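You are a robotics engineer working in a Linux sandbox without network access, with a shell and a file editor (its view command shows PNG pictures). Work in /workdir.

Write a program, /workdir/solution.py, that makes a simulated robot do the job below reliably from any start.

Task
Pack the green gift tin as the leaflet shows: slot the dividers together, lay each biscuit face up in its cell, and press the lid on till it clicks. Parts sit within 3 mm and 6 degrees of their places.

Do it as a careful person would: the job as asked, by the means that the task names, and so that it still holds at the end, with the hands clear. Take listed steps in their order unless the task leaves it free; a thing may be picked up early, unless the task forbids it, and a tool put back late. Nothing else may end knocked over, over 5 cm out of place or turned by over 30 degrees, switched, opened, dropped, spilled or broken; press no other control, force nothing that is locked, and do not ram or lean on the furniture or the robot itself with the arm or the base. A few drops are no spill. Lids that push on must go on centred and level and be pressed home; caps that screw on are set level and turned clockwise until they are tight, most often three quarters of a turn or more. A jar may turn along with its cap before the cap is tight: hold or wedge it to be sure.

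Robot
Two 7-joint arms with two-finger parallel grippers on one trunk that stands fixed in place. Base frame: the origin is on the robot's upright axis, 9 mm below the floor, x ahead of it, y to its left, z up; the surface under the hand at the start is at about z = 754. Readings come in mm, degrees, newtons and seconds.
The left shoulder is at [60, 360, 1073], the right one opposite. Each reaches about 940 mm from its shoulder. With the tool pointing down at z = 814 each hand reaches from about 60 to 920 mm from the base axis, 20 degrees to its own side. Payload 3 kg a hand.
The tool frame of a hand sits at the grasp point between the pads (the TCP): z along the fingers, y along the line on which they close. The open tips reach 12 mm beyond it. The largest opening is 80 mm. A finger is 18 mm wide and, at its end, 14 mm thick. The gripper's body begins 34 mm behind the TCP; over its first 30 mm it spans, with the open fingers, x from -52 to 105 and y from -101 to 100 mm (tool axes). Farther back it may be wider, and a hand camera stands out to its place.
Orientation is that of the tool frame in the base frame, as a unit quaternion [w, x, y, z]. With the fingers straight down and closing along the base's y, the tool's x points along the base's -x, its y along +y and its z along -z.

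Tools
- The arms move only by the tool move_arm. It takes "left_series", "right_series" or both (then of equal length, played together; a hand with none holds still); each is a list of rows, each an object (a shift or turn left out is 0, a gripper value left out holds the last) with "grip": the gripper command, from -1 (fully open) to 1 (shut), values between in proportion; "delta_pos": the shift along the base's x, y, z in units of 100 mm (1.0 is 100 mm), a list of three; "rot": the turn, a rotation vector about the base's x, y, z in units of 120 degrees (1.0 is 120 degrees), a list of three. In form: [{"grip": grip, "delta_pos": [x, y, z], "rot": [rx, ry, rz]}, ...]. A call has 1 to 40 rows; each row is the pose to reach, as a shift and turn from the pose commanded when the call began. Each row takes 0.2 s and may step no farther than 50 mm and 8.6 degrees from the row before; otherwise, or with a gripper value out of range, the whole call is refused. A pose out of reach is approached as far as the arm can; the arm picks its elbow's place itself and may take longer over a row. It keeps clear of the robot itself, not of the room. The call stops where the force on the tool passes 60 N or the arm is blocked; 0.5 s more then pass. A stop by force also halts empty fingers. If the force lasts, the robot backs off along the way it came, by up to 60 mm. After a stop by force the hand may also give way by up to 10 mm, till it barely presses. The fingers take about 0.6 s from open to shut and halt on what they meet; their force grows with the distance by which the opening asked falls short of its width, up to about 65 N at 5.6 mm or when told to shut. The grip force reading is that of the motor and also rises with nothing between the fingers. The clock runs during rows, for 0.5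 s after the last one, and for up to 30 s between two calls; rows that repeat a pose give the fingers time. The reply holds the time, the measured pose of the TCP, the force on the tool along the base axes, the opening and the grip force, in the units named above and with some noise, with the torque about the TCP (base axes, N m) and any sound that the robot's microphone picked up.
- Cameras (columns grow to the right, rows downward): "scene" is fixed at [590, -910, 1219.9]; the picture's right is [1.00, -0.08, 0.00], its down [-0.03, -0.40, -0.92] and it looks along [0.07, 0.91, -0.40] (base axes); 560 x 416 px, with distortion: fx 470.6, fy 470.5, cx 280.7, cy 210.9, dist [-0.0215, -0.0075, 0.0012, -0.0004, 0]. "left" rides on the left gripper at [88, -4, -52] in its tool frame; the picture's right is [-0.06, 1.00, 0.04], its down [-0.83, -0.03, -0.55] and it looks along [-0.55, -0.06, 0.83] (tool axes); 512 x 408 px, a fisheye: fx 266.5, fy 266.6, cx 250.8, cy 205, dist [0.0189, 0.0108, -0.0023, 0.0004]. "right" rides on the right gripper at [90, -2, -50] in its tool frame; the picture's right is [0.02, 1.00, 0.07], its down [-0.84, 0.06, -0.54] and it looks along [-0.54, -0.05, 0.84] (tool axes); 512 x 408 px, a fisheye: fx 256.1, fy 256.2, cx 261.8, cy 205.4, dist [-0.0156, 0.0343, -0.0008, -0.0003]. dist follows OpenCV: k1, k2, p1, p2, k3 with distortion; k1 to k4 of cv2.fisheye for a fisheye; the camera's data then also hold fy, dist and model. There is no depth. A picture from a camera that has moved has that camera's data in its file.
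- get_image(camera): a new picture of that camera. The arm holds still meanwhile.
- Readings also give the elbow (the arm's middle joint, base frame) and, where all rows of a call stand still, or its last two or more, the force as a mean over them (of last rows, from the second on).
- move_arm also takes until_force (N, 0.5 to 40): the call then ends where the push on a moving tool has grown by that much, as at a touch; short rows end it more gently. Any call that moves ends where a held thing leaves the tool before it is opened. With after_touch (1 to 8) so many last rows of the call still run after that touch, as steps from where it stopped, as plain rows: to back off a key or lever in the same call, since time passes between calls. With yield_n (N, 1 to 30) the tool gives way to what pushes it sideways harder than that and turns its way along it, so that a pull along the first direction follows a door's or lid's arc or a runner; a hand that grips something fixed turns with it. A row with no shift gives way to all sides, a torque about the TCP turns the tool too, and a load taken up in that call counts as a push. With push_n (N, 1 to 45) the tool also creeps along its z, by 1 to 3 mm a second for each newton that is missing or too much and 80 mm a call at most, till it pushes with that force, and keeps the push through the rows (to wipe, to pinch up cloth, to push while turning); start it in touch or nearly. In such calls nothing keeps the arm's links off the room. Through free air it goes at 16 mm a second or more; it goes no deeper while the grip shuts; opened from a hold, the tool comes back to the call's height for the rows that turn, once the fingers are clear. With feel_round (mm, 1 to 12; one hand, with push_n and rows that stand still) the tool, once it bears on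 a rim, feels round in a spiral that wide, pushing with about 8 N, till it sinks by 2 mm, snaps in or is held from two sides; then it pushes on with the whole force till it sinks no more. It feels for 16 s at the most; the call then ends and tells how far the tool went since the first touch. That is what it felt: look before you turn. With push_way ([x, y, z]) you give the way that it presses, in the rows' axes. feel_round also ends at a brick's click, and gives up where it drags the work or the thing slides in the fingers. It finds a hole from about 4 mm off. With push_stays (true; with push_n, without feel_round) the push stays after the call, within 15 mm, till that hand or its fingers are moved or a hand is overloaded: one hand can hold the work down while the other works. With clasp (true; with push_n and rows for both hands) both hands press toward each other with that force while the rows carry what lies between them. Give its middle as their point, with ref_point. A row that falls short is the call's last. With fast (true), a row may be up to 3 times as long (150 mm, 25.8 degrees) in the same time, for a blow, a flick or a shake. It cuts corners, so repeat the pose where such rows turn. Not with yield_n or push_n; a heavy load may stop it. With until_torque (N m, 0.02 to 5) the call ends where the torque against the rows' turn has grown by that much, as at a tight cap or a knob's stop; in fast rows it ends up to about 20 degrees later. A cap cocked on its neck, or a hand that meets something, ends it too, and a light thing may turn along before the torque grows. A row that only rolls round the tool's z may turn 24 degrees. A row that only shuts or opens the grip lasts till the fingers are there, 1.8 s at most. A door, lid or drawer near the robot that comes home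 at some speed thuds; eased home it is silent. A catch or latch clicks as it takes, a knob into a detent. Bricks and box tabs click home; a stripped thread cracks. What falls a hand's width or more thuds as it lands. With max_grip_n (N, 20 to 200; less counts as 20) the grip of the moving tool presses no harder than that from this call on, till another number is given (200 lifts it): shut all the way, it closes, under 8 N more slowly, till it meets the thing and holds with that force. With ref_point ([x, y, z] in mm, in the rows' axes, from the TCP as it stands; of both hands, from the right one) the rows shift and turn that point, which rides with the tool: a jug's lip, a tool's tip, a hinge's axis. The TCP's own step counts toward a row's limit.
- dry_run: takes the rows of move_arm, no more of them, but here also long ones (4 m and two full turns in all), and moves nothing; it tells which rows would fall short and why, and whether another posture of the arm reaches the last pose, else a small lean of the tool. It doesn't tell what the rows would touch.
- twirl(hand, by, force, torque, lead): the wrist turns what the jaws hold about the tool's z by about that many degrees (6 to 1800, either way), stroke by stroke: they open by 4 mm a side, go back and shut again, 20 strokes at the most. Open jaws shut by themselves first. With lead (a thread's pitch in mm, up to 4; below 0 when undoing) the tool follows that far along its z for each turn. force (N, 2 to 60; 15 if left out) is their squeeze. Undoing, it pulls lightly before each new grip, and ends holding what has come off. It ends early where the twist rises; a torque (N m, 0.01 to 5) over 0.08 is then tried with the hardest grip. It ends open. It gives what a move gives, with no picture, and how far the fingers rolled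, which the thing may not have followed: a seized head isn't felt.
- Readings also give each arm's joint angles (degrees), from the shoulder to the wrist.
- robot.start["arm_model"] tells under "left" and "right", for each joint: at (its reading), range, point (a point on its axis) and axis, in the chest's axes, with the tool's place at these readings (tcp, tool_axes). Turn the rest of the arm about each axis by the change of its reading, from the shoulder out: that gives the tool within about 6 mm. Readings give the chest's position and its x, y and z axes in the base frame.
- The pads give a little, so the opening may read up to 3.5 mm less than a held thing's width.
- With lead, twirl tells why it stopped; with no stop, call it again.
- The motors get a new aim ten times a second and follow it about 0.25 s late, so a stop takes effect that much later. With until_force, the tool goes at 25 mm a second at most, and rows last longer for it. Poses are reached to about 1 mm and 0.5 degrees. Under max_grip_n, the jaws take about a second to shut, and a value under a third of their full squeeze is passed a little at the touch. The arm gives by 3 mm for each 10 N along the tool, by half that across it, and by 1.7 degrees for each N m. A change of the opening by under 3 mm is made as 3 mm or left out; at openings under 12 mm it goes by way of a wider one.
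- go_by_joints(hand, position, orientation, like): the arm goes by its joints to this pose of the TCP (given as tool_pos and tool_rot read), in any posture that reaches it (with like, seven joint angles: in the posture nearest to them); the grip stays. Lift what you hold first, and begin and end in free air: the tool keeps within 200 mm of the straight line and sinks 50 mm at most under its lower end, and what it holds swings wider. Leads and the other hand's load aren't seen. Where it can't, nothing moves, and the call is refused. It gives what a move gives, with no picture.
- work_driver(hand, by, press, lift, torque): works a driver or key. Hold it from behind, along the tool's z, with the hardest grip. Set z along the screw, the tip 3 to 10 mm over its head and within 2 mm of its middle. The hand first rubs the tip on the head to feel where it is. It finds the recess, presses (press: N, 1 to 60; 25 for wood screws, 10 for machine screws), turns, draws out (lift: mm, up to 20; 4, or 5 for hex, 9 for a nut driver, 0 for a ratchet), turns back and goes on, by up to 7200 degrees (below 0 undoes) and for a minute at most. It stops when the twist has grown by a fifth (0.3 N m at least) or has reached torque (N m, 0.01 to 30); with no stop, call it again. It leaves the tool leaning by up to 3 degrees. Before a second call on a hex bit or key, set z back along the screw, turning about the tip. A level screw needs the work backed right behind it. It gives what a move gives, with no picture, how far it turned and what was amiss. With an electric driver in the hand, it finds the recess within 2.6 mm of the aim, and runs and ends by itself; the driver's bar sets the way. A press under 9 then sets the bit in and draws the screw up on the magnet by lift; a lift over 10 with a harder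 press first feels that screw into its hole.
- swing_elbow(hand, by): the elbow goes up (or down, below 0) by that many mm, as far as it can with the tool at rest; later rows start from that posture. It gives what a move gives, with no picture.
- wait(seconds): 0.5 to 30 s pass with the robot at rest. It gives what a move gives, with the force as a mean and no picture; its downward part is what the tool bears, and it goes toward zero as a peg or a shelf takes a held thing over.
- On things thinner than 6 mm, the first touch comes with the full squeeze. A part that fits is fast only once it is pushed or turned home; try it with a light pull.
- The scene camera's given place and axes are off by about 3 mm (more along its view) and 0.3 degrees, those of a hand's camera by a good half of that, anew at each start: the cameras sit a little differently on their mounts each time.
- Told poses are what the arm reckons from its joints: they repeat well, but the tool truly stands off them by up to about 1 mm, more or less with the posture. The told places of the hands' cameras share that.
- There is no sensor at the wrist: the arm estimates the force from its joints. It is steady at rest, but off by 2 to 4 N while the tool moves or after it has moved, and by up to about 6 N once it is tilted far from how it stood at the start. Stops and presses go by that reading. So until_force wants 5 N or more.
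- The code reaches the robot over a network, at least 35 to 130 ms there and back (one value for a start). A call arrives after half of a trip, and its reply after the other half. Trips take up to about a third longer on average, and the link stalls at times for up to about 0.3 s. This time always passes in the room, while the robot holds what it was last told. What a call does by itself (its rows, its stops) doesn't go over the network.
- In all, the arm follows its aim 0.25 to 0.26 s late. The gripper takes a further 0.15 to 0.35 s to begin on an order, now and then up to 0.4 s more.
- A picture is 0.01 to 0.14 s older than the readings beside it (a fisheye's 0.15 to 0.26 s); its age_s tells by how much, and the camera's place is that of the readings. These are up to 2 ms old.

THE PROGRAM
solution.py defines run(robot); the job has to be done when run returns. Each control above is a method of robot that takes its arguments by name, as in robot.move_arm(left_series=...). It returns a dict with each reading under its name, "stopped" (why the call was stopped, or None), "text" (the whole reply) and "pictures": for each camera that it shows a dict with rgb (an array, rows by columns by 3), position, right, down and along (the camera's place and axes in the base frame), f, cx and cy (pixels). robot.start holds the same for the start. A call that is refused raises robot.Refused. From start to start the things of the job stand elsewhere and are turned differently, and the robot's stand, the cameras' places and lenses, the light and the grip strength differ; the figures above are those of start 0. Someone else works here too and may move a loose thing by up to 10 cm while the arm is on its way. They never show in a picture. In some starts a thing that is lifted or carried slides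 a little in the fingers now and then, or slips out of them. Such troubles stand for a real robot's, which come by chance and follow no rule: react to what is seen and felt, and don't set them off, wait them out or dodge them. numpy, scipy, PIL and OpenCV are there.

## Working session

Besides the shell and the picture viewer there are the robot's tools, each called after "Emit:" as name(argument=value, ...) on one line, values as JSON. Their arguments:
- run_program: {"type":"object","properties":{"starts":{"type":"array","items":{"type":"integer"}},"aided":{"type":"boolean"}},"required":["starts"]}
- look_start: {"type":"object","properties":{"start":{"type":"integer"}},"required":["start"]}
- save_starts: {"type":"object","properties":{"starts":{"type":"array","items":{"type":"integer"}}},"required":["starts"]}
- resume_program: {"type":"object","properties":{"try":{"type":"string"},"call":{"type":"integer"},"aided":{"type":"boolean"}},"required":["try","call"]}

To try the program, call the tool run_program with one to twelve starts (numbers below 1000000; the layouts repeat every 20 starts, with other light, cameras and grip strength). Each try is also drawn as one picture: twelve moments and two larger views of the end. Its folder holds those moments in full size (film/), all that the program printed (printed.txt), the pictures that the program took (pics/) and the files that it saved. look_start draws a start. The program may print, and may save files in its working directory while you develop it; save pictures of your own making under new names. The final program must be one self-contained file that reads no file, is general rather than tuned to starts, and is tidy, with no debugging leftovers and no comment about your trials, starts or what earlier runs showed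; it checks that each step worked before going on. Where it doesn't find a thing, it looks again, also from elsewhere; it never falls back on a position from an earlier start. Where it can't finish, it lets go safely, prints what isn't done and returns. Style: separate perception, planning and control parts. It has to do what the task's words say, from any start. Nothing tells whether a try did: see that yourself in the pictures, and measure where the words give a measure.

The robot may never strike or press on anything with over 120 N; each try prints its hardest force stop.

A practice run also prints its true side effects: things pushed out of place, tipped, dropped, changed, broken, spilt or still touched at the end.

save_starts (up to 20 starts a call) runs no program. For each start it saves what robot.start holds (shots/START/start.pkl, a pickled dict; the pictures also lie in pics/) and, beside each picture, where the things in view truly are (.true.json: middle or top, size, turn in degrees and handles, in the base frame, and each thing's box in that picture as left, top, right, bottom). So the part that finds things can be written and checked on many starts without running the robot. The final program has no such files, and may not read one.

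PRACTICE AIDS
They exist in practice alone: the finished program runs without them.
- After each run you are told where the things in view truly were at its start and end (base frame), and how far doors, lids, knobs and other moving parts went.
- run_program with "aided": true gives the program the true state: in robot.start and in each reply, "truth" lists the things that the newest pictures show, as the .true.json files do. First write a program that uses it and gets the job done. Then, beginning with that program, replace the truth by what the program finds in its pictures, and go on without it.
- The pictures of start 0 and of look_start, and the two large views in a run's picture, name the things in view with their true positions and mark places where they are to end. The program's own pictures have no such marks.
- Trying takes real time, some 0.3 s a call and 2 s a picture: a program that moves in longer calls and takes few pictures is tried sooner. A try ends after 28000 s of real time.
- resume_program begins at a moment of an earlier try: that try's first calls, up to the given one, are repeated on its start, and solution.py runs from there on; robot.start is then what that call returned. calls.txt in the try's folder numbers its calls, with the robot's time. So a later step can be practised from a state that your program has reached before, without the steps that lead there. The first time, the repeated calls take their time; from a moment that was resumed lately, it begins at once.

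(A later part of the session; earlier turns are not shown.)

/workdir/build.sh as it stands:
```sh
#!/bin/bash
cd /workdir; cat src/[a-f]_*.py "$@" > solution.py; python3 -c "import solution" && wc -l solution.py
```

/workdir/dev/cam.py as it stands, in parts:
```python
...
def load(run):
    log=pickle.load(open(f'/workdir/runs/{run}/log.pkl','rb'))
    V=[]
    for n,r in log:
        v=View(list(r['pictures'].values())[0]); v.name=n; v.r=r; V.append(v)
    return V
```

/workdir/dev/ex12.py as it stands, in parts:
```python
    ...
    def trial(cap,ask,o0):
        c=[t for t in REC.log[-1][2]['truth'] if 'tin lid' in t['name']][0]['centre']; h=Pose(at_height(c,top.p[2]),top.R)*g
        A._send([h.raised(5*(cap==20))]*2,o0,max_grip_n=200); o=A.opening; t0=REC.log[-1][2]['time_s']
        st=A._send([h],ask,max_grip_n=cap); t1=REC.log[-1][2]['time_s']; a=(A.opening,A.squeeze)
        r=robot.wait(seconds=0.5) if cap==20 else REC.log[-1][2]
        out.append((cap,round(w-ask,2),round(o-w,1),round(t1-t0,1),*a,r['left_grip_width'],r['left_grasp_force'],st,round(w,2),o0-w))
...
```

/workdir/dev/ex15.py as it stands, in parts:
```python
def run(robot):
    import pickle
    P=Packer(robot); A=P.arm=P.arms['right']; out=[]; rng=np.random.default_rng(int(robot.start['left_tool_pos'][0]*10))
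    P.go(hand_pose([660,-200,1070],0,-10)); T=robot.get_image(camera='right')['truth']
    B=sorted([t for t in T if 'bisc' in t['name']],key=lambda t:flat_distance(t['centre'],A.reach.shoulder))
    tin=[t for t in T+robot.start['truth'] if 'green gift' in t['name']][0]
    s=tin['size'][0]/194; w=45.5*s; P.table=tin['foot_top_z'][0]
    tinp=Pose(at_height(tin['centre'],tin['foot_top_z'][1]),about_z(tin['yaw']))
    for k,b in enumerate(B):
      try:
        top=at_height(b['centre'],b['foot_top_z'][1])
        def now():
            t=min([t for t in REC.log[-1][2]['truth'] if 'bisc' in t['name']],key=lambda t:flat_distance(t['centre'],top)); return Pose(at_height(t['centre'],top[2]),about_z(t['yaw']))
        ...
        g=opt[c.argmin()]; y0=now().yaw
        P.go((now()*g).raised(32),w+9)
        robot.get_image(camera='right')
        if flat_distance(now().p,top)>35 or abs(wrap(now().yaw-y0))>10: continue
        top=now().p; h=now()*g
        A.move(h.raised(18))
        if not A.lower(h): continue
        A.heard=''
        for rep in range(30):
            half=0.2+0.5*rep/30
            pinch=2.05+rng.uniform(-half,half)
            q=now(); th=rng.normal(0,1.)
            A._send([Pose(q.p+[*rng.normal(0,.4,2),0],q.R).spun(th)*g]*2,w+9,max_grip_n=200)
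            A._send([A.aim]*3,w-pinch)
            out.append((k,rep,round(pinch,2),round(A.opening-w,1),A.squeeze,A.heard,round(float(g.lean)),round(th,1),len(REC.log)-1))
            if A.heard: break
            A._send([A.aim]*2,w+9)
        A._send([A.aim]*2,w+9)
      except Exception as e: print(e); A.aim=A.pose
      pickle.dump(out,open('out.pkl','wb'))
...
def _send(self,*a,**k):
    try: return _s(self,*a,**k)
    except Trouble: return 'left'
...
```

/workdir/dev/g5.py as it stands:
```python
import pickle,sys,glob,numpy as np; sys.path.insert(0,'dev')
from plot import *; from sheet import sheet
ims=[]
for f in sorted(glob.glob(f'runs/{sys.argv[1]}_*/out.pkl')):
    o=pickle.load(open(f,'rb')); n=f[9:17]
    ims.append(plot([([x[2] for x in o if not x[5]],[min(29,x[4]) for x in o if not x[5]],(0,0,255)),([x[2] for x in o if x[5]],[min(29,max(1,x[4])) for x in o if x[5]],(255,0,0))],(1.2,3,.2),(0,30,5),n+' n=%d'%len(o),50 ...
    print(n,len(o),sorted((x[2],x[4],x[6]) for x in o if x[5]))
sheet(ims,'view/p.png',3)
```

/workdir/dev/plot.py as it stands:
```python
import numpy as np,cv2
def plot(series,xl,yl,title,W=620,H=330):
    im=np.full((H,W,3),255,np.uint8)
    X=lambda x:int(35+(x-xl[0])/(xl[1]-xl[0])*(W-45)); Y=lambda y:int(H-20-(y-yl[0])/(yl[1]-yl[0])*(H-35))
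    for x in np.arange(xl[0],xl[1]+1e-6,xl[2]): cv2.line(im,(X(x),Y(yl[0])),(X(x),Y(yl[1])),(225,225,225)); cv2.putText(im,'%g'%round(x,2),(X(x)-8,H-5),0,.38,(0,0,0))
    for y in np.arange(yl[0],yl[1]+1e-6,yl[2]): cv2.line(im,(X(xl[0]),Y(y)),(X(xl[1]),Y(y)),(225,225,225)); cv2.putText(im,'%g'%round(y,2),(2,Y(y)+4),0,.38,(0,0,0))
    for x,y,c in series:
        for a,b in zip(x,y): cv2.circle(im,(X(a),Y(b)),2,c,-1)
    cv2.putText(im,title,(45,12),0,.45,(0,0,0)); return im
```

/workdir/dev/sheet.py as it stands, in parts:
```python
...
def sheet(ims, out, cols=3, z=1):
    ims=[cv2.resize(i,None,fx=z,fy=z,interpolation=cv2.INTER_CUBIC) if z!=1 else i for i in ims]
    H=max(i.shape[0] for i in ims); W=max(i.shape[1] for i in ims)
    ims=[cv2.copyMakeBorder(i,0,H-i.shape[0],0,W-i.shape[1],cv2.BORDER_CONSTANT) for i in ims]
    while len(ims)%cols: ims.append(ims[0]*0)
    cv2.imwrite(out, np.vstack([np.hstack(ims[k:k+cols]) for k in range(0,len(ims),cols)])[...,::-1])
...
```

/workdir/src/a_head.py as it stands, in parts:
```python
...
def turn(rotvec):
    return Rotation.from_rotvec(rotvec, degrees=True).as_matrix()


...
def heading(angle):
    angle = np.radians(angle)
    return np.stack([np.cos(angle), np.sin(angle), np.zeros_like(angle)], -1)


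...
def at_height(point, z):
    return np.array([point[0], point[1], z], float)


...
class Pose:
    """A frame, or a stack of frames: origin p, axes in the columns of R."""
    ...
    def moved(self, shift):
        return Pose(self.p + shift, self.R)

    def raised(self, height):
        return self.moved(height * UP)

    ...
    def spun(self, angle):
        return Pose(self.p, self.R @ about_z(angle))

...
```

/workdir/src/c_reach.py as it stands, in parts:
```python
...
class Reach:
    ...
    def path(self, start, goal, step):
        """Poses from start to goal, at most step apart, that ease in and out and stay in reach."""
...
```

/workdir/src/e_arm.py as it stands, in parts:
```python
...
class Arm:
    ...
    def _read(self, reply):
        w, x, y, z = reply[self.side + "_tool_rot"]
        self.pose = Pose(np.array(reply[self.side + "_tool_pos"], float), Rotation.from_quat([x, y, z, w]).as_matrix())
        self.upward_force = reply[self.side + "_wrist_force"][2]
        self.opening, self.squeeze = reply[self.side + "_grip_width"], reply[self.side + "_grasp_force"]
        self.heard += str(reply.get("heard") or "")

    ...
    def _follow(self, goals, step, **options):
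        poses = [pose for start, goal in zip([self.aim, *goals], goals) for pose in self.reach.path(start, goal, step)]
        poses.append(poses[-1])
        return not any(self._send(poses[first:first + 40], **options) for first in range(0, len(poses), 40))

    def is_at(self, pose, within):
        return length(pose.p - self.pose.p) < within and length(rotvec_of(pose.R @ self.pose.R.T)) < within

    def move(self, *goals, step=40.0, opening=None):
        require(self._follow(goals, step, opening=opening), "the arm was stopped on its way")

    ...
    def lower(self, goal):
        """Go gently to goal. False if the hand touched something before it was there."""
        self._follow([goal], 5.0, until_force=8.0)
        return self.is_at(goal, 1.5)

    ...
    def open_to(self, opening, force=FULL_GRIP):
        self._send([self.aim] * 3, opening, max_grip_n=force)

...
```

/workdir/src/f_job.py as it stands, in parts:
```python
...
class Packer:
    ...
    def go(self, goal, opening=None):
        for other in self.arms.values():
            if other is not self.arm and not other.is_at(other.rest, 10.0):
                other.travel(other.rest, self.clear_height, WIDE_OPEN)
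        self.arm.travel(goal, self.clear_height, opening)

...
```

Emit:
run_program(starts=[112,109,217], aided=true)

```text
start 112: the program ran to its end; ended at 52 s after 55 calls; force stops 0; side effects: linzer chocolate broken; picture: runs/033_start112/film.png
truly, at the start (base frame, mm): green gift tin middle [698.0, 232.0, 756.0], turned -101.0 degrees; card divider middle [441.0, 521.0, 757.0], turned 88.0 degrees; card divider middle [472.0, 519.0, 757.0], turned 88.0 degrees; card divider middle [504.0, 518.0, 757.0], turned 88.0 degrees; card divider middle [535.0, 517.0, 757.0], turned 88.0 degrees; chocolate sandwich biscuit middle [594.0, -53.0, 748.0], turned -111.0 degrees; chocolate sandwich biscuit middle [564.0, -153.0, 748.0], turned 99.0 degrees; chocolate sandwich biscuit middle [668.0, -226.0, 748.0], turned 59.0 degrees; chocolate sandwich biscuit middle [762.0, -121.0, 748.0], turned -16.0 degrees; apricot sandwich biscuit middle [597.0, -198.0, 748.0], turned 151.0 degrees; apricot sandwich biscuit middle [740.0, -38.0, 748.0], turned 77.0 degrees; apricot sandwich biscuit middle [679.0, -152.0, 748.0], turned 173.0 degrees; apricot sandwich biscuit middle [744.0, -209.0, 748.0], turned -156.0 degrees; raspberry sandwich biscuit middle [653.0, -61.0, 748.0], turned 80.0 degrees; gift tin lid middle [660.0, 513.0, 767.0], turned 88.0 degrees; small baking tray middle [669.0, -128.0, 743.0], turned -89.0 degrees
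truly, at the end (base frame, mm): green gift tin middle [698.0, 232.0, 756.0], turned -101.0 degrees; card divider middle [441.0, 521.0, 757.0], turned 88.0 degrees; card divider middle [472.0, 519.0, 757.0], turned 88.0 degrees; card divider middle [504.0, 518.0, 757.0], turned 88.0 degrees; card divider middle [535.0, 517.0, 757.0], turned 88.0 degrees; chocolate sandwich biscuit middle [594.0, -53.0, 748.0], turned -111.0 degrees; chocolate sandwich biscuit middle [-10273.0, 15206.0, -60001.0], turned 9.0 degrees; chocolate sandwich biscuit middle [668.0, -226.0, 748.0], turned 59.0 degrees; chocolate sandwich biscuit middle [762.0, -121.0, 748.0], turned -16.0 degrees; apricot sandwich biscuit middle [599.0, -200.0, 748.0], turned 149.0 degrees; apricot sandwich biscuit middle [740.0, -38.0, 748.0], turned 77.0 degrees; apricot sandwich biscuit middle [679.0, -152.0, 748.0], turned 173.0 degrees; apricot sandwich biscuit middle [744.0, -209.0, 748.0], turned -156.0 degrees; raspberry sandwich biscuit middle [653.0, -61.0, 748.0], turned 80.0 degrees; gift tin lid middle [660.0, 513.0, 767.0], turned 88.0 degrees; small baking tray middle [669.0, -128.0, 743.0], turned -89.0 degrees
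row 1 steps farther than a row can; nothing moved
row 1 steps farther than a row can; nothing moved
row 1 steps farther than a row can; nothing moved
row 1 steps farther than a row can; nothing moved

start 109: the program ran to its end; ended at 222 s after 142 calls; force stops 0; side effects: linzer chocolate broken; linzer chocolate broken; linzer chocolate broken; linzer apricot broken; linzer apricot broken; linzer raspberry broken; picture: runs/033_start109/film.png
truly, at the start (base frame, mm): green gift tin middle [718.0, 81.0, 773.0], turned 120.0 degrees; card divider middle [452.0, 329.0, 774.0], turned -80.0 degrees; card divider middle [482.0, 334.0, 774.0], turned 100.0 degrees; card divider middle [513.0, 339.0, 774.0], turned 100.0 degrees; card divider middle [543.0, 344.0, 774.0], turned 100.0 degrees; chocolate sandwich biscuit middle [679.0, -233.0, 766.0], turned 41.0 degrees; chocolate sandwich biscuit middle [653.0, -173.0, 766.0], turned 152.0 degrees; chocolate sandwich biscuit middle [751.0, -316.0, 766.0], turned -68.0 degrees; chocolate sandwich biscuit middle [735.0, -228.0, 766.0], turned -70.0 degrees; apricot sandwich biscuit middle [551.0, -228.0, 765.0], turned 25.0 degrees; apricot sandwich biscuit middle [562.0, -342.0, 765.0], turned -43.0 degrees; apricot sandwich biscuit middle [764.0, -149.0, 765.0], turned -4.0 degrees; apricot sandwich biscuit middle [564.0, -168.0, 765.0], turned 36.0 degrees; raspberry sandwich biscuit middle [640.0, -316.0, 765.0], turned -117.0 degrees; gift tin lid middle [660.0, 359.0, 784.0], turned -172.0 degrees; small baking tray middle [662.0, -240.0, 760.0], turned -96.0 degrees
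truly, at the end (base frame, mm): green gift tin middle [718.0, 81.0, 773.0], turned 120.0 degrees; card divider middle [452.0, 329.0, 774.0], turned -80.0 degrees; card divider middle [482.0, 334.0, 774.0], turned 100.0 degrees; card divider middle [513.0, 339.0, 774.0], turned 100.0 degrees; card divider middle [543.0, 344.0, 774.0], turned 100.0 degrees; chocolate sandwich biscuit middle [695.0, -220.0, 766.0], turned 41.0 degrees; chocolate sandwich biscuit middle [671.0, -155.0, 766.0], turned 152.0 degrees; chocolate sandwich biscuit middle [768.0, -305.0, 766.0], turned -68.0 degrees; chocolate sandwich biscuit middle [752.0, -214.0, 766.0], turned -71.0 degrees; apricot sandwich biscuit middle [-9611.0, 18649.0, -59984.0], turned 24.0 degrees; apricot sandwich biscuit middle [578.0, -327.0, 765.0], turned -42.0 degrees; apricot sandwich biscuit middle [781.0, -137.0, 765.0], turned -155.0 degrees; apricot sandwich biscuit middle [-9801.0, 21643.0, -59984.0], turned 34.0 degrees; raspberry sandwich biscuit middle [-9864.0, 22641.0, -59984.0], turned -118.0 degrees; gift tin lid middle [660.0, 359.0, 784.0], turned -172.0 degrees; small baking tray middle [682.0, -226.0, 760.0], turned -96.0 degrees

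start 217: the program ran to its end; ended at 51 s after 56 calls; force stops 0; side effects: none; picture: runs/033_start217/film.png
truly, at the start (base frame, mm): green gift tin middle [714.0, 161.0, 772.0], turned -89.0 degrees; card divider middle [466.0, 421.0, 773.0], turned 87.0 degrees; card divider middle [498.0, 420.0, 773.0], turned 87.0 degrees; card divider middle [531.0, 418.0, 773.0], turned 88.0 degrees; card divider middle [563.0, 417.0, 773.0], turned 87.0 degrees; chocolate sandwich biscuit middle [707.0, -111.0, 765.0], turned 13.0 degrees; chocolate sandwich biscuit middle [528.0, -127.0, 765.0], turned -137.0 degrees; chocolate sandwich biscuit middle [638.0, -241.0, 765.0], turned -73.0 degrees; chocolate sandwich biscuit middle [712.0, -198.0, 765.0], turned -60.0 degrees; apricot sandwich biscuit middle [541.0, -221.0, 764.0], turned -25.0 degrees; apricot sandwich biscuit middle [629.0, -68.0, 764.0], turned 179.0 degrees; apricot sandwich biscuit middle [615.0, -140.0, 764.0], turned 22.0 degrees; apricot sandwich biscuit middle [704.0, -45.0, 764.0], turned -56.0 degrees; raspberry sandwich biscuit middle [528.0, -39.0, 764.0], turned -14.0 degrees; gift tin lid middle [717.0, 480.0, 783.0], turned 117.0 degrees; divider board middle [622.0, 415.0, 759.0], turned -93.0 degrees
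truly, at the end (base frame, mm): green gift tin middle [714.0, 161.0, 772.0], turned -89.0 degrees; card divider middle [466.0, 421.0, 773.0], turned 87.0 degrees; card divider middle [498.0, 420.0, 773.0], turned 87.0 degrees; card divider middle [531.0, 418.0, 773.0], turned 88.0 degrees; card divider middle [563.0, 417.0, 773.0], turned 87.0 degrees; chocolate sandwich biscuit middle [707.0, -111.0, 765.0], turned 13.0 degrees; chocolate sandwich biscuit middle [528.0, -127.0, 765.0], turned -137.0 degrees; chocolate sandwich biscuit middle [638.0, -241.0, 765.0], turned -73.0 degrees; chocolate sandwich biscuit middle [712.0, -198.0, 765.0], turned -60.0 degrees; apricot sandwich biscuit middle [542.0, -222.0, 764.0], turned -155.0 degrees; apricot sandwich biscuit middle [629.0, -68.0, 764.0], turned 179.0 degrees; apricot sandwich biscuit middle [615.0, -140.0, 764.0], turned 22.0 degrees; apricot sandwich biscuit middle [704.0, -45.0, 764.0], turned -56.0 degrees; raspberry sandwich biscuit middle [528.0, -39.0, 764.0], turned -14.0 degrees; gift tin lid middle [717.0, 480.0, 783.0], turned 117.0 degrees; small baking tray middle [630.0, -132.0, 759.0], turned -88.0 degrees
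row 1 steps farther than a row can; nothing moved
row 1 steps farther than a row can; nothing moved
row 1 steps farther than a row can; nothing moved
row 1 steps farther than a row can; nothing moved
row 1 steps farther than a row can; nothing moved
```

```bash
cd /workdir && python3 dev/g5.py 033; grep -h twirl runs/033*/notes.txt | cut -c1-900; python3 - <<'E'
import pickle,glob
for f in sorted(glob.glob('runs/033*/out.pkl')):
    o=pickle.load(open(f,'rb')); print(f)
    for x in o[:4]+[x for x in o if x[5]]: print(x)
E
```

```text
start109 23 [(1.48, 18.5, 0), (1.61, 17.9, 10), (2.16, 18.0, 18), (2.27, 0.0, 18), (2.45, 0.0, 0), (2.45, 0.0, 10)]
start112 0 []
start217 0 []
[141] twirl time_s: 219.8 | left_tool_pos: [410.0, 504.0, 1036.2] | left_tool_rot: [0.0, 0.0, 1.0, 0.0] | left_wrist_force: [0.9, -1.1, 0.3] | left_torque: [0.08, -0.03, -0.02] | left_grip_width: 80.0 | left_grasp_force: 0.2 | left_joint angles: [-6.3, -28.6, -15.7, 151.7, -8.9, 56.3, -15.2] | left_elbow: [-23.1, 373.0, 1387.9] | right_tool_pos: [781.4, -137.2, 778.7] | right_tool_rot: [0.001, 0.915, 0.404, 0.002] | right_wrist_force: [0.7, -1.1, -0.8] | right_torque: [0.16, 0.05, -0.14] | right_grip_width: 42.1 | right_grasp_force: 15.6 | right_joint angles: [-6.0, 67.2, 36.5, 66.8, -40.4, 58.0, -193.5] | right_elbow: [380.1, -344.0, 1 -0.12 15.6 None [-0.6  -1.2   4.41] -149.85
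[8] twirl time_s: 20.5 | left_tool_pos: [410.4, 503.6, 1035.8] | left_tool_rot: [0.001, -0.001, 1.0, 0.0] | left_wrist_force: [-0.7, -0.4, -0.5] | left_torque: [0.14, -0.15, -0.15] | left_grip_width: 80.1 | left_grasp_force: 0.1 | left_joint angles: [-8.5, -28.3, -13.5, 151.8, -7.7, 56.0, -16.0] | left_elbow: [-21.0, 366.9, 1389.0] | right_tool_pos: [564.5, -153.6, 764.5] | right_tool_rot: [0.0, 0.785, 0.62, 0.001] | right_wrist_force: [0.1, -1.2, -1.3] | right_torque: [0.02, 0.29, 0.1] | right_grip_width: 42.9 | right_grasp_force: 17.5 | right_joint angles: [-27.5, 46.9, 46.3, 121.5, -59.0, 38.0, -195.9] | right_elbow: [327.1, -432.0 -0.25 17.5 None [ 0.5  -0.6   6.43] -89.9
[8] twirl time_s: 19.8 | left_tool_pos: [409.6, 504.0, 1035.7] | left_tool_rot: [0.0, 0.0, 1.0, 0.0] | left_wrist_force: [-0.2, 0.2, 0.0] | left_torque: [0.24, 0.04, -0.17] | left_grip_width: 79.9 | left_grasp_force: 0.0 | left_joint angles: [-9.1, -28.3, -13.0, 151.9, -7.4, 56.1, -16.4] | left_elbow: [-21.0, 366.1, 1388.8] | right_tool_pos: [541.7, -222.2, 778.9] | right_tool_rot: [0.0, 0.818, 0.576, -0.002] | right_wrist_force: [-0.2, 0.1, -0.2] | right_torque: [-0.03, 0.05, -0.15] | right_grip_width: 44.8 | right_grasp_force: 16.2 | right_joint angles: [-33.9, 37.4, 44.1, 131.3, -53.6, 31.8, -197.5] | right_elbow: [290.0, -445.9, 1 -0.23 16.2 None [ 0.7  -1.2   5.29] -129.7
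runs/033_start109/out.pkl
(1, 0, 2.45, -0.5, 19.5, '', 10, 2.8, 15, 11.8, np.float64(-3.9), (-0.5, 19.0, ''))
(1, 1, 2.3, -0.1, 18.4, '', 10, 0.5, 19, 11.8, np.float64(-3.9), (-0.1, 18.8, ''))
(1, 2, 2.06, -0.1, 17.5, '', 10, -0.9, 23, 11.8, np.float64(-3.9), (-0.1, 17.4, ''))
(1, 3, 2.09, -0.1, 18.8, '', 10, -0.9, 27, 13.0, np.float64(-4.0), (-0.1, 19.0, ''))
(1, 12, 2.45, -4.0, 0.0, 'crash', 10, 0.4, 63, 13.4, np.float64(-3.6), (-4.0, 0.2, 'crash'))
(2, 2, 2.27, -2.4, 0.0, 'crash', 18, 0.3, 80, 15.4, np.float64(-3.6), (-2.4, 0.1, 'crash'))
(3, 3, 2.45, -4.0, 0.0, 'crash', 0, -0.5, 101, 9.5, np.float64(-4.1), (-4.0, 0.3, 'crash'))
(5, 0, 2.16, -0.5, 18.0, 'crash', 18, -0.2, 116, 10.2, np.float64(-4.4), (-0.5, 18.2, 'crash'))
(6, 0, 1.48, -0.1, 18.5, 'crash', 0, 1.1, 125, 7.3, np.float64(-5.2), (-0.1, 18.9, 'crash'))
(7, 0, 1.61, -0.1, 17.9, 'crash', 10, -1.2, 134, 6.9, np.float64(-4.8), (-0.1, 17.6, 'crash'))
runs/033_start112/out.pkl
runs/033_start217/out.pkl
```

```bash
cd /workdir && python3 - <<'E'
import pickle,glob,numpy as np,collections
o=pickle.load(open('runs/030_start217/out.pkl','rb'))
print(collections.Counter((x[0],x[3]) for x in o))
for st in ('109','112','217','212'):
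    o=pickle.load(open(f'runs/032_start{st}/out.pkl','rb')); L=pickle.load(open(f'runs/032_start{st}/rec.pkl','rb'))
    d=collections.defaultdict(list)
    for x in o:
        n=x[-1]; dt=round(L[n][2]['time_s']-L[n-1][2]['time_s'],1)
        d['B' if x[5] else (round(x[4]/2.5),x[2]>2)].append(dt)
    print(st,{k:sorted(collections.Counter(v).items()) for k,v in d.items()})
    print('open',sorted(collections.Counter(L[x[-1]-1][2]['right_grip_width'] for x in o).items()))
L=pickle.load(open('runs/024_start212/rec.pkl','rb'))
print([ (l[0][:3],l[2].get('time_s')) for l in L[:14]]); print([k for k in L[3][2]],L[3][0])
E
```

```text
Counter({(20, 1.2): 157, (20, 1.3): 78, (200, 1.2): 74, (200, 1.3): 38, (200, 1.5): 5, (20, 1.4): 4, (200, 1.4): 3, (20, 1.6): 1})
109 {(7, True): [(1.4, 4), (1.5, 3), (1.6, 17), (1.7, 3)], (6, False): [(1.4, 2), (1.6, 6)], (5, False): [(1.4, 5), (1.5, 1), (1.6, 1), (1.7, 5)], (8, True): [(1.4, 2), (1.6, 2)], (7, False): [(1.4, 2), (1.5, 1), (1.6, 2), (1.8, 3), (1.9, 1), (2.0, 1)], 'B': [(1.1, 1), (1.2, 1), (1.4, 1), (1.5, 1), (1.6, 3)], (5, True): [(1.5, 1), (1.7, 2)]}
open [(50.7, 13), (51.1, 58)]
112 {(5, False): [(1.4, 8), (1.5, 14), (1.6, 12), (1.8, 1)], (7, True): [(1.3, 3), (1.4, 8), (1.5, 17), (1.6, 17), (1.9, 1)], (6, False): [(1.3, 1), (1.4, 2), (1.5, 5), (1.6, 4)], (8, True): [(1.4, 3), (1.5, 6), (1.6, 9)], (7, False): [(1.3, 2), (1.4, 5), (1.5, 3), (1.6, 5), (1.7, 8), (1.8, 8)], 'B': [(1.1, 1), (1.2, 1), (1.4, 2), (1.5, 1), (1.8, 1)], (6, True): [(1.5, 2), (1.6, 1)], (5, True): [(1.3, 1), (1.4, 4), (1.5, 2), (1.7, 1)], (10, True): [(1.5, 1)], (4, False): [(1.3, 1), (1.4, 1)], (9, True): [(1.5, 1)]}
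open [(51.6, 9), (51.9, 149), (52.2, 3), (52.5, 1), (52.8, 1)]
217 {(5, True): [(1.3, 4), (1.4, 2), (1.5, 17), (1.6, 4)], (5, False): [(1.3, 5), (1.4, 4), (1.5, 16), (1.6, 8), (1.8, 1)], (6, True): [(1.4, 2), (1.5, 10), (1.6, 5)], 'B': [(1.2, 1), (1.3, 2), (1.5, 1), (1.8, 1), (2.2, 1)], (8, True): [(1.3, 3), (1.4, 3), (1.5, 9), (1.6, 4), (1.7, 1)], (6, False): [(1.3, 1), (1.4, 2), (1.5, 3), (1.6, 1), (1.8, 1)], (7, False): [(1.3, 2), (1.5, 6), (1.6, 2), (1.7, 2), (1.8, 2)], (7, True): [(1.3, 1), (1.4, 1), (1.5, 1)]}
open [(53.6, 79), (54.0, 50)]
212 {(5, True): [(1.3, 4), (1.4, 41), (1.5, 4), (1.6, 59), (1.8, 3)], (5, False): [(1.3, 5), (1.4, 28), (1.5, 7), (1.6, 57), (1.8, 2)], (3, False): [(1.4, 4), (1.5, 1), (1.6, 4), (1.7, 2)], (4, True): [(1.6, 4)], (4, False): [(1.4, 1), (1.6, 3), (1.7, 1)], (7, True): [(1.4, 1), (1.6, 1)], 'B': [(1.3, 1), (1.6, 1)]}
open [(51.9, 16), (52.1, 207), (52.3, 11)]
[('sta', 0.0), ('mov', 3.2), ('mov', 6.6), ('get', None), ('mov', 12.1), ('get', None), ('mov', 20.1), ('get', None), ('mov', 23.9), ('get', None), ('mov', 27.8), ('get', None), ('mov', 33.2), ('get', None)]
['stopped', 'text', 'taken', 'truth', 'pictures'] get_image
```

```bash
cd /workdir && cat dev/ex12.py | head -30; python3 - <<'E'
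import pickle
L=pickle.load(open('runs/031_start112/rec.pkl','rb'))
seen=set()
for l in L:
    r=l[2]
    if l[0]=='move_arm':
        t=[x for x in r['text'].split('\n') if not x.startswith(('left_','right_','chest','time_s'))]
        k=str(t)[:40]
        if k not in seen: seen.add(k); print(r['right_grasp_force'],t)
E
```

```text
def run(robot):
    import pickle
    P=Packer(robot); A=P.arm=P.arms['left']; out=[]; rng=np.random.default_rng(1)
    P.go(hand_pose([640,380,1070],0,-10)); T=robot.get_image(camera='left')['truth']
    tin=[t for t in T+robot.start['truth'] if 'green gift' in t['name']][0]
    lid=[t for t in T+robot.start['truth'] if 'tin lid' in t['name']][0]
    s=tin['size'][0]/194; P.table=tin['foot_top_z'][0]
    top=Pose(at_height(lid['centre'],lid['foot_top_z'][1]),np.eye(3))
    opt=grasps(14.0); g=opt[(A.reach.cost((top*opt).raised(20))+opt.lean/3).argmin()]; h=top*g
    w=2*KNOB_RADIUS*s+.6
    def trial(cap,ask,o0):
        c=[t for t in REC.log[-1][2]['truth'] if 'tin lid' in t['name']][0]['centre']; h=Pose(at_height(c,top.p[2]),top.R)*g
        A._send([h.raised(5*(cap==20))]*2,o0,max_grip_n=200); o=A.opening; t0=REC.log[-1][2]['time_s']
        st=A._send([h],ask,max_grip_n=cap); t1=REC.log[-1][2]['time_s']; a=(A.opening,A.squeeze)
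        r=robot.wait(seconds=0.5) if cap==20 else REC.log[-1][2]
        out.append((cap,round(w-ask,2),round(o-w,1),round(t1-t0,1),*a,r['left_grip_width'],r['left_grasp_force'],st,round(w,2),o0-w))
    P.go(h.raised(45),50)
    A.open_to(50); A.move(h.raised(18)); A.lower(h)
    for n in range(360):
        if n%3==0: trial(200,w-(rng.uniform(0,4) if n%30 else rng.uniform(4,12)),w+rng.uniform(3,12))
        else: trial(20,w-(rng.uniform(0,4) if n%3==1 else w),w+rng.uniform(8,16))
    A.open_to(50)
    pickle.dump(out,open('out.pkl','wb'))
_s=Arm._send
def _send(self,*a,**k):
    try: return _s(self,*a,**k)
    except Trouble: return 'left'
Arm._send=_send
0.1 ["left joints allow a turn about the tool's z of: [230.0, -190.0]"]
0.0 ["right joints allow a turn about the tool's z of: [110.0, -230.0]"]
```

```bash
cd /workdir && python3 - <<'E'
s=open('dev/ex12.py').read()
a=s.index("    def trial("); b=s.index("    A.open_to(50)\n    pickle")
new='''    P.go(h.raised(45),50)
    A.open_to(50); A.move(h.raised(18)); A.lower(h)
    G=lambda o,z=0.:{'grip':float(1-2*o/80),'delta_pos':[0,0,z/100]}
    for n in range(420):
        v=n%6; pinch=rng.uniform(-.3,3.7); ask=w-pinch; o0=max(ask+3.4,w+.3) if v==1 else w+9
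        up=6. if v in(2,3,4,5) else 0.
        r=robot.move_arm(left_series=[G(w+9)]+[G(o0)]*(v==1)+[G(o0,up)]*(up>0)); t0=r['time_s']; o=r['left_grip_width']; kw={}
        if v<2: rows=[G(ask)]*2
        if v==2: rows=[G(ask,-.6*i) for i in range(1,11)]
        if v==3: rows=[G(ask+(10-i)*1.,-.6*i) for i in range(1,11)]
        if v==4: rows=[G(ask,-1.2*i) for i in range(1,6)]; kw=dict(fast=True)
        if v==5: rows=[G(ask,-1.2*i) for i in range(1,6)]; kw=dict(yield_n=25)
        r=robot.move_arm(left_series=rows,**kw)
        out.append((v,round(pinch,2),round(o-w,1),round(r['time_s']-t0,1),round(r['left_grip_width']-w,1),r['left_grasp_force'],r['stopped']))
        A._read(r); A.aim=A.pose
        if not A.is_at(h,1.5):
            A.open_to(w+9); c=[t for t in REC.log[-1][2]['truth'] if 'tin lid' in t['name']][0]['centre']; h=Pose(at_height(c,top.p[2]),top.R)*g; A.move(h)
'''
open('dev/ex17.py','w').write(s[:a]+new+s[b:])
E
cat > dev/g6.py <<'E'
import pickle,sys,glob,numpy as np; sys.path.insert(0,'dev')
from plot import *; from sheet import sheet
ims=[]
for f in sorted(glob.glob(f'runs/{sys.argv[1]}_*/out.pkl')):
    o=pickle.load(open(f,'rb')); n=f[9:17]
    for v in sorted({x[0] for x in o}):
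        q=[x for x in o if x[0]==v]
        ims.append(plot([([x[1] for x in q],[min(30+(x[5]-30)/8,x[5]) for x in q],(0,0,255))],(-.5,4,.5),(0,35,5),n+' variant %d'%v,480,260))
sheet(ims,'view/p.png',3)
E
./build.sh dev/ex17.py dev/rec.py
```

```text
1410 solution.py
```

Emit:
run_program(starts=[109], aided=true)

```text
start 109: the program ran to its end; ended at 1973 s after 1252 calls; force stops 0; side effects: none; picture: runs/034_start109/film.png
truly, at the start (base frame, mm): green gift tin middle [718.0, 81.0, 773.0], turned 120.0 degrees; card divider middle [452.0, 329.0, 774.0], turned -80.0 degrees; card divider middle [482.0, 334.0, 774.0], turned 100.0 degrees; card divider middle [513.0, 339.0, 774.0], turned 100.0 degrees; card divider middle [543.0, 344.0, 774.0], turned 100.0 degrees; chocolate sandwich biscuit middle [679.0, -233.0, 766.0], turned 41.0 degrees; chocolate sandwich biscuit middle [653.0, -173.0, 766.0], turned 152.0 degrees; chocolate sandwich biscuit middle [751.0, -316.0, 766.0], turned -68.0 degrees; chocolate sandwich biscuit middle [735.0, -228.0, 766.0], turned -70.0 degrees; apricot sandwich biscuit middle [551.0, -228.0, 765.0], turned 25.0 degrees; apricot sandwich biscuit middle [562.0, -342.0, 765.0], turned -43.0 degrees; apricot sandwich biscuit middle [764.0, -149.0, 765.0], turned -4.0 degrees; apricot sandwich biscuit middle [564.0, -168.0, 765.0], turned 36.0 degrees; raspberry sandwich biscuit middle [640.0, -316.0, 765.0], turned -117.0 degrees; gift tin lid middle [660.0, 359.0, 784.0], turned -172.0 degrees; small baking tray middle [662.0, -240.0, 760.0], turned -96.0 degrees
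truly, at the end (base frame, mm): green gift tin middle [718.0, 81.0, 773.0], turned 120.0 degrees; card divider middle [453.0, 329.0, 774.0], turned -80.0 degrees; card divider middle [483.0, 334.0, 774.0], turned 100.0 degrees; card divider middle [513.0, 340.0, 774.0], turned 100.0 degrees; card divider middle [544.0, 345.0, 774.0], turned 100.0 degrees; chocolate sandwich biscuit middle [679.0, -233.0, 766.0], turned 41.0 degrees; chocolate sandwich biscuit middle [653.0, -173.0, 766.0], turned 152.0 degrees; chocolate sandwich biscuit middle [751.0, -316.0, 766.0], turned -68.0 degrees; chocolate sandwich biscuit middle [735.0, -228.0, 766.0], turned -70.0 degrees; apricot sandwich biscuit middle [551.0, -228.0, 765.0], turned 25.0 degrees; apricot sandwich biscuit middle [562.0, -342.0, 765.0], turned -43.0 degrees; apricot sandwich biscuit middle [764.0, -149.0, 765.0], turned -4.0 degrees; apricot sandwich biscuit middle [564.0, -168.0, 765.0], turned 36.0 degrees; raspberry sandwich biscuit middle [640.0, -316.0, 765.0], turned -117.0 degrees; gift tin lid middle [852.0, 357.0, 778.0], turned -164.0 degrees; divider board middle [598.0, 354.0, 761.0], turned -80.0 degrees
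```

```bash
cd /workdir && python3 dev/g6.py 034
```

```text
(no output)
```

View /workdir/view/p.png

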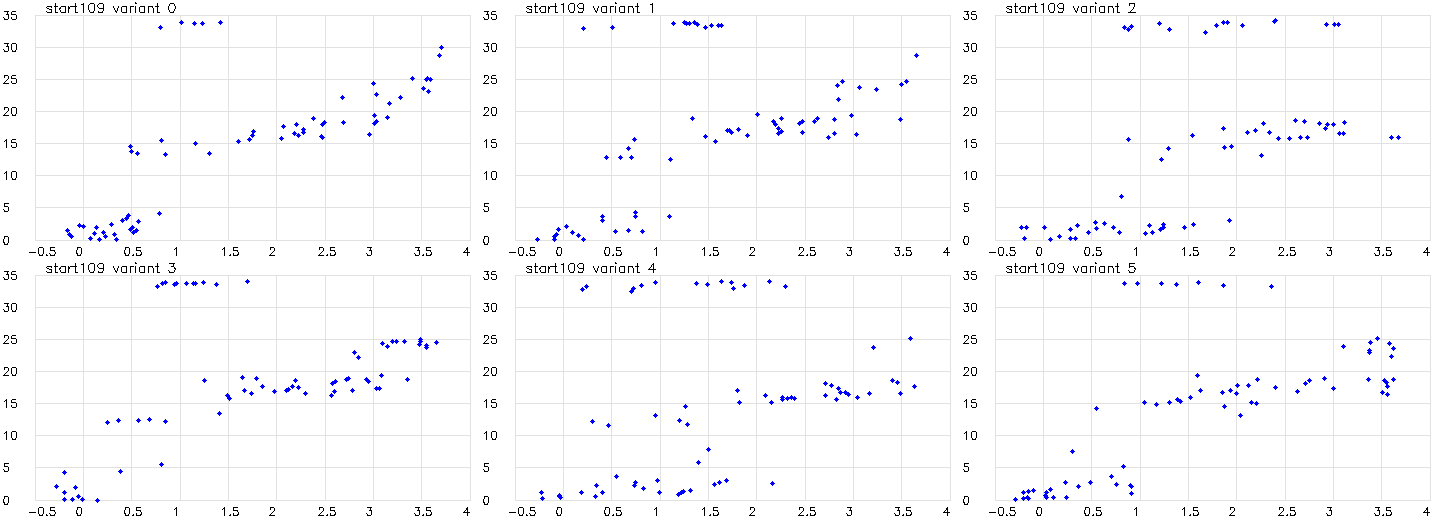

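```bash
cd /workdir && python3 - <<'E'
s=open('dev/ex15.py').read()
s=s.replace("rng=np.random.default_rng(int(robot.start['left_tool_pos'][0]*10))","rng=np.random.default_rng(); VS=['short','cap','capshut','roll','flat','shallow','edge']; br={v:0 for v in VS}")
a=s.index("        for rep in range(30):"); b=s.index("        A._send([A.aim]*2,w+9)\n      except")
new='''        for rep in range(40):
            pinch=rng.uniform(2.08,2.4); p=np.array([.35**br[v] for v in VS]); v=str(rng.choice(VS,p=p/p.sum()))
            q=now(); th=rng.normal(0,1.); ask=w-pinch; cap=200
            if v=='flat': th=11.25*rng.choice([-1,1])+rng.normal(0,.3); ask-=.83
            h=Pose(q.p+[*rng.normal(0,.3,2),0],q.R).spun(th)*g
            if v=='roll': h=Pose(h.p,h.R@turn([2.,0,0])); ask+=.28
            if v=='shallow': h=h.raised(6)
            if v=='edge': h=h.moved(6.5*heading(h.yaw))
            A._follow([h],10.,opening=w+9,max_grip_n=200)
            if v=='short': A._send([A.aim],ask+3.4)
            if 'cap' in v: cap=20
            if v=='capshut': ask-=2
            A._send([A.aim]*3,ask,max_grip_n=cap)
            out.append((k,rep,round(pinch,2),round(A.opening-w,1),A.squeeze,A.heard,round(float(g.lean)),v,len(REC.log)-1))
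            if A.heard: br[v]+=1; break
            A._send([A.aim]*2,w+9,max_grip_n=200)
'''
open('dev/ex18.py','w').write(s[:a]+new+s[b:])
E
cat > dev/g7.py <<'E'
import pickle,sys,glob,numpy as np,collections
D=collections.defaultdict(list)
for f in sorted(glob.glob(f'runs/{sys.argv[1]}_*/out.pkl')):
    for x in pickle.load(open(f,'rb')): D[x[7],f[14:17]].append(x)
for k,q in sorted(D.items()):
    ok=[x for x in q if not x[5]]
    print(k,'%d/%d'%(len(q)-len(ok),len(q)),[x[2] for x in q if x[5]],sorted(collections.Counter(round(x[4]) for x in ok).items()))
E
./build.sh dev/ex18.py dev/rec.py
```

```text
1425 solution.py
```

Emit:
run_program(starts=[109,112], aided=true)

```text
start 109: the program ran to its end; ended at 222 s after 157 calls; force stops 0; side effects: linzer chocolate broken; linzer chocolate broken; linzer chocolate broken; linzer chocolate broken; linzer apricot broken; linzer apricot broken; picture: runs/035_start109/film.png
truly, at the start (base frame, mm): green gift tin middle [718.0, 81.0, 773.0], turned 120.0 degrees; card divider middle [452.0, 329.0, 774.0], turned -80.0 degrees; card divider middle [482.0, 334.0, 774.0], turned 100.0 degrees; card divider middle [513.0, 339.0, 774.0], turned 100.0 degrees; card divider middle [543.0, 344.0, 774.0], turned 100.0 degrees; chocolate sandwich biscuit middle [679.0, -233.0, 766.0], turned 41.0 degrees; chocolate sandwich biscuit middle [653.0, -173.0, 766.0], turned 152.0 degrees; chocolate sandwich biscuit middle [751.0, -316.0, 766.0], turned -68.0 degrees; chocolate sandwich biscuit middle [735.0, -228.0, 766.0], turned -70.0 degrees; apricot sandwich biscuit middle [551.0, -228.0, 765.0], turned 25.0 degrees; apricot sandwich biscuit middle [562.0, -342.0, 765.0], turned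 -43.0 degrees; apricot sandwich biscuit middle [764.0, -149.0, 765.0], turned -4.0 degrees; apricot sandwich biscuit middle [564.0, -168.0, 765.0], turned 36.0 degrees; raspberry sandwich biscuit middle [640.0, -316.0, 765.0], turned -117.0 degrees; gift tin lid middle [660.0, 359.0, 784.0], turned -172.0 degrees; small baking tray middle [662.0, -240.0, 760.0], turned -96.0 degrees
truly, at the end (base frame, mm): green gift tin middle [718.0, 81.0, 773.0], turned 120.0 degrees; card divider middle [452.0, 329.0, 774.0], turned -80.0 degrees; card divider middle [482.0, 334.0, 774.0], turned 100.0 degrees; card divider middle [513.0, 339.0, 774.0], turned 100.0 degrees; card divider middle [543.0, 344.0, 774.0], turned 100.0 degrees; chocolate sandwich biscuit middle [683.0, -234.0, 766.0], turned 41.0 degrees; chocolate sandwich biscuit middle [654.0, -174.0, 766.0], turned 153.0 degrees; chocolate sandwich biscuit middle [756.0, -320.0, 766.0], turned -67.0 degrees; chocolate sandwich biscuit middle [739.0, -231.0, 766.0], turned -69.0 degrees; apricot sandwich biscuit middle [-9611.0, 18649.0, -59984.0], turned 25.0 degrees; apricot sandwich biscuit middle [566.0, -345.0, 765.0], turned -42.0 degrees; apricot sandwich biscuit middle [768.0, -153.0, 765.0], turned -4.0 degrees; apricot sandwich biscuit middle [-9801.0, 21643.0, -59984.0], turned 36.0 degrees; raspberry sandwich biscuit middle [-9864.0, 22641.0, -59984.0], turned -117.0 degrees; gift tin lid middle [660.0, 359.0, 784.0], turned -172.0 degrees; small baking tray middle [670.0, -246.0, 760.0], turned -95.0 degrees

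start 112: the program ran to its end; ended at 655 s after 502 calls; force stops 1, the hardest at 124 N; side effects: linzer chocolate broken; linzer chocolate broken; linzer chocolate broken; linzer apricot broken; linzer apricot broken; linzer apricot broken; picture: runs/035_start112/film.png
truly, at the start (base frame, mm): green gift tin middle [698.0, 232.0, 756.0], turned -101.0 degrees; card divider middle [441.0, 521.0, 757.0], turned 88.0 degrees; card divider middle [472.0, 519.0, 757.0], turned 88.0 degrees; card divider middle [504.0, 518.0, 757.0], turned 88.0 degrees; card divider middle [535.0, 517.0, 757.0], turned 88.0 degrees; chocolate sandwich biscuit middle [594.0, -53.0, 748.0], turned -111.0 degrees; chocolate sandwich biscuit middle [564.0, -153.0, 748.0], turned 99.0 degrees; chocolate sandwich biscuit middle [668.0, -226.0, 748.0], turned 59.0 degrees; chocolate sandwich biscuit middle [762.0, -121.0, 748.0], turned -16.0 degrees; apricot sandwich biscuit middle [597.0, -198.0, 748.0], turned 151.0 degrees; apricot sandwich biscuit middle [740.0, -38.0, 748.0], turned 77.0 degrees; apricot sandwich biscuit middle [679.0, -152.0, 748.0], turned 173.0 degrees; apricot sandwich biscuit middle [744.0, -209.0, 748.0], turned -156.0 degrees; raspberry sandwich biscuit middle [653.0, -61.0, 748.0], turned 80.0 degrees; gift tin lid middle [660.0, 513.0, 767.0], turned 88.0 degrees; small baking tray middle [669.0, -128.0, 743.0], turned -89.0 degrees
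truly, at the end (base frame, mm): green gift tin middle [698.0, 232.0, 756.0], turned -101.0 degrees; card divider middle [441.0, 521.0, 757.0], turned 88.0 degrees; card divider middle [472.0, 519.0, 757.0], turned 88.0 degrees; card divider middle [504.0, 518.0, 757.0], turned 88.0 degrees; card divider middle [535.0, 517.0, 757.0], turned 88.0 degrees; chocolate sandwich biscuit middle [556.0, -71.0, 748.0], turned -107.0 degrees; chocolate sandwich biscuit middle [-10273.0, 15206.0, -60001.0], turned 99.0 degrees; chocolate sandwich biscuit middle [-10392.0, 16199.0, -60001.0], turned 58.0 degrees; chocolate sandwich biscuit middle [766.0, -121.0, 748.0], turned -16.0 degrees; apricot sandwich biscuit middle [-10630.0, 18185.0, -60001.0], turned 151.0 degrees; apricot sandwich biscuit middle [739.0, -40.0, 748.0], turned 77.0 degrees; apricot sandwich biscuit middle [679.0, -142.0, 748.0], turned 173.0 degrees; apricot sandwich biscuit middle [733.0, -237.0, 748.0], turned -156.0 degrees; raspberry sandwich biscuit middle [656.0, -62.0, 748.0], turned 80.0 degrees; gift tin lid middle [660.0, 513.0, 767.0], turned 88.0 degrees; small baking tray middle [675.0, -129.0, 743.0], turned -89.0 degrees
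```

Emit:
run_program(starts=[109,112], aided=true)

```text
start 109: the program ran to its end; ended at 296 s after 208 calls; force stops 0; side effects: linzer chocolate broken; linzer chocolate broken; linzer chocolate broken; linzer chocolate broken; linzer apricot broken; linzer apricot broken; picture: runs/036_start109/film.png
truly, at the start (base frame, mm): green gift tin middle [718.0, 81.0, 773.0], turned 120.0 degrees; card divider middle [452.0, 329.0, 774.0], turned -80.0 degrees; card divider middle [482.0, 334.0, 774.0], turned 100.0 degrees; card divider middle [513.0, 339.0, 774.0], turned 100.0 degrees; card divider middle [543.0, 344.0, 774.0], turned 100.0 degrees; chocolate sandwich biscuit middle [679.0, -233.0, 766.0], turned 41.0 degrees; chocolate sandwich biscuit middle [653.0, -173.0, 766.0], turned 152.0 degrees; chocolate sandwich biscuit middle [751.0, -316.0, 766.0], turned -68.0 degrees; chocolate sandwich biscuit middle [735.0, -228.0, 766.0], turned -70.0 degrees; apricot sandwich biscuit middle [551.0, -228.0, 765.0], turned 25.0 degrees; apricot sandwich biscuit middle [562.0, -342.0, 765.0], turned -43.0 degrees; apricot sandwich biscuit middle [764.0, -149.0, 765.0], turned -4.0 degrees; apricot sandwich biscuit middle [564.0, -168.0, 765.0], turned 36.0 degrees; raspberry sandwich biscuit middle [640.0, -316.0, 765.0], turned -117.0 degrees; gift tin lid middle [660.0, 359.0, 784.0], turned -172.0 degrees; small baking tray middle [662.0, -240.0, 760.0], turned -96.0 degrees
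truly, at the end (base frame, mm): green gift tin middle [718.0, 81.0, 773.0], turned 120.0 degrees; card divider middle [452.0, 329.0, 774.0], turned -80.0 degrees; card divider middle [482.0, 334.0, 774.0], turned 100.0 degrees; card divider middle [513.0, 339.0, 774.0], turned 100.0 degrees; card divider middle [543.0, 344.0, 774.0], turned 100.0 degrees; chocolate sandwich biscuit middle [648.0, -245.0, 766.0], turned 40.0 degrees; chocolate sandwich biscuit middle [654.0, -168.0, 766.0], turned 154.0 degrees; chocolate sandwich biscuit middle [753.0, -318.0, 766.0], turned -68.0 degrees; chocolate sandwich biscuit middle [736.0, -230.0, 766.0], turned -69.0 degrees; apricot sandwich biscuit middle [-9611.0, 18649.0, -59984.0], turned 24.0 degrees; apricot sandwich biscuit middle [564.0, -345.0, 765.0], turned -43.0 degrees; apricot sandwich biscuit middle [765.0, -151.0, 765.0], turned -4.0 degrees; apricot sandwich biscuit middle [-9801.0, 21643.0, -59984.0], turned 36.0 degrees; raspberry sandwich biscuit middle [-9864.0, 22641.0, -59984.0], turned -108.0 degrees; gift tin lid middle [660.0, 359.0, 784.0], turned -172.0 degrees; small baking tray middle [664.0, -243.0, 760.0], turned -95.0 degrees

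start 112: the program ran to its end; ended at 662 s after 509 calls; force stops 0; side effects: linzer chocolate broken; linzer apricot broken; linzer apricot broken; linzer apricot broken; linzer apricot broken; linzer raspberry broken; picture: runs/036_start112/film.png
truly, at the start (base frame, mm): green gift tin middle [698.0, 232.0, 756.0], turned -101.0 degrees; card divider middle [441.0, 521.0, 757.0], turned 88.0 degrees; card divider middle [472.0, 519.0, 757.0], turned 88.0 degrees; card divider middle [504.0, 518.0, 757.0], turned 88.0 degrees; card divider middle [535.0, 517.0, 757.0], turned 88.0 degrees; chocolate sandwich biscuit middle [594.0, -53.0, 748.0], turned -111.0 degrees; chocolate sandwich biscuit middle [564.0, -153.0, 748.0], turned 99.0 degrees; chocolate sandwich biscuit middle [668.0, -226.0, 748.0], turned 59.0 degrees; chocolate sandwich biscuit middle [762.0, -121.0, 748.0], turned -16.0 degrees; apricot sandwich biscuit middle [597.0, -198.0, 748.0], turned 151.0 degrees; apricot sandwich biscuit middle [740.0, -38.0, 748.0], turned 77.0 degrees; apricot sandwich biscuit middle [679.0, -152.0, 748.0], turned 173.0 degrees; apricot sandwich biscuit middle [744.0, -209.0, 748.0], turned -156.0 degrees; raspberry sandwich biscuit middle [653.0, -61.0, 748.0], turned 80.0 degrees; gift tin lid middle [660.0, 513.0, 767.0], turned 88.0 degrees; small baking tray middle [669.0, -128.0, 743.0], turned -89.0 degrees
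truly, at the end (base frame, mm): green gift tin middle [698.0, 232.0, 756.0], turned -101.0 degrees; card divider middle [441.0, 521.0, 757.0], turned 88.0 degrees; card divider middle [472.0, 519.0, 757.0], turned 88.0 degrees; card divider middle [504.0, 518.0, 757.0], turned 88.0 degrees; card divider middle [535.0, 517.0, 757.0], turned 88.0 degrees; chocolate sandwich biscuit middle [581.0, -60.0, 748.0], turned -113.0 degrees; chocolate sandwich biscuit middle [-10273.0, 15206.0, -60001.0], turned 99.0 degrees; chocolate sandwich biscuit middle [664.0, -208.0, 748.0], turned 58.0 degrees; chocolate sandwich biscuit middle [742.0, -97.0, 748.0], turned -16.0 degrees; apricot sandwich biscuit middle [-10630.0, 18185.0, -60001.0], turned 151.0 degrees; apricot sandwich biscuit middle [720.0, -40.0, 748.0], turned 77.0 degrees; apricot sandwich biscuit middle [-10869.0, 20171.0, -60001.0], turned 176.0 degrees; apricot sandwich biscuit middle [744.0, -209.0, 748.0], turned -156.0 degrees; raspberry sandwich biscuit middle [652.0, -60.0, 748.0], turned 80.0 degrees; gift tin lid middle [660.0, 513.0, 767.0], turned 88.0 degrees; small baking tray middle [669.0, -128.0, 743.0], turned -89.0 degrees
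```

```bash
cd /workdir && python3 dev/g7.py '03[56]'
```

```text
('cap', '109') 1/13 [2.31] [(16, 5), (17, 2), (18, 1), (19, 4)]
('cap', '112') 1/43 [2.3] [(15, 2), (16, 21), (17, 6), (18, 7), (19, 6)]
('capshut', '109') 0/13 [] [(15, 2), (16, 7), (18, 4)]
('capshut', '112') 1/53 [2.2] [(15, 1), (16, 19), (17, 5), (18, 17), (19, 10)]
('edge', '109') 4/16 [2.35, 2.28, 2.37, 2.37] [(12, 1), (13, 1), (15, 1), (18, 4), (19, 5)]
('edge', '112') 1/51 [2.22] [(12, 12), (13, 4), (14, 3), (17, 2), (18, 14), (19, 15)]
('flat', '109') 6/7 [2.36, 2.37, 2.27, 2.23, 2.29, 2.17] [(19, 1)]
('flat', '112') 6/13 [2.26, 2.34, 2.25, 2.38, 2.21, 2.38] [(19, 6), (20, 1)]
('roll', '109') 2/11 [2.33, 2.36] [(14, 2), (15, 1), (17, 3), (18, 2), (19, 1)]
('roll', '112') 0/56 [] [(11, 1), (13, 10), (14, 13), (15, 2), (16, 1), (17, 10), (18, 14), (19, 5)]
('shallow', '109') 0/21 [] [(0, 2), (11, 3), (12, 7), (13, 2), (14, 4), (18, 3)]
('shallow', '112') 0/54 [] [(0, 7), (1, 2), (7, 1), (10, 1), (11, 8), (12, 12), (13, 7), (14, 4), (16, 2), (17, 5), (18, 4), (19, 1)]
('short', '109') 3/7 [2.35, 2.3, 2.39] [(17, 2), (18, 2)]
('short', '112') 4/26 [2.27, 2.35, 2.3, 2.23] [(17, 3), (18, 10), (19, 8), (22, 1)]
```

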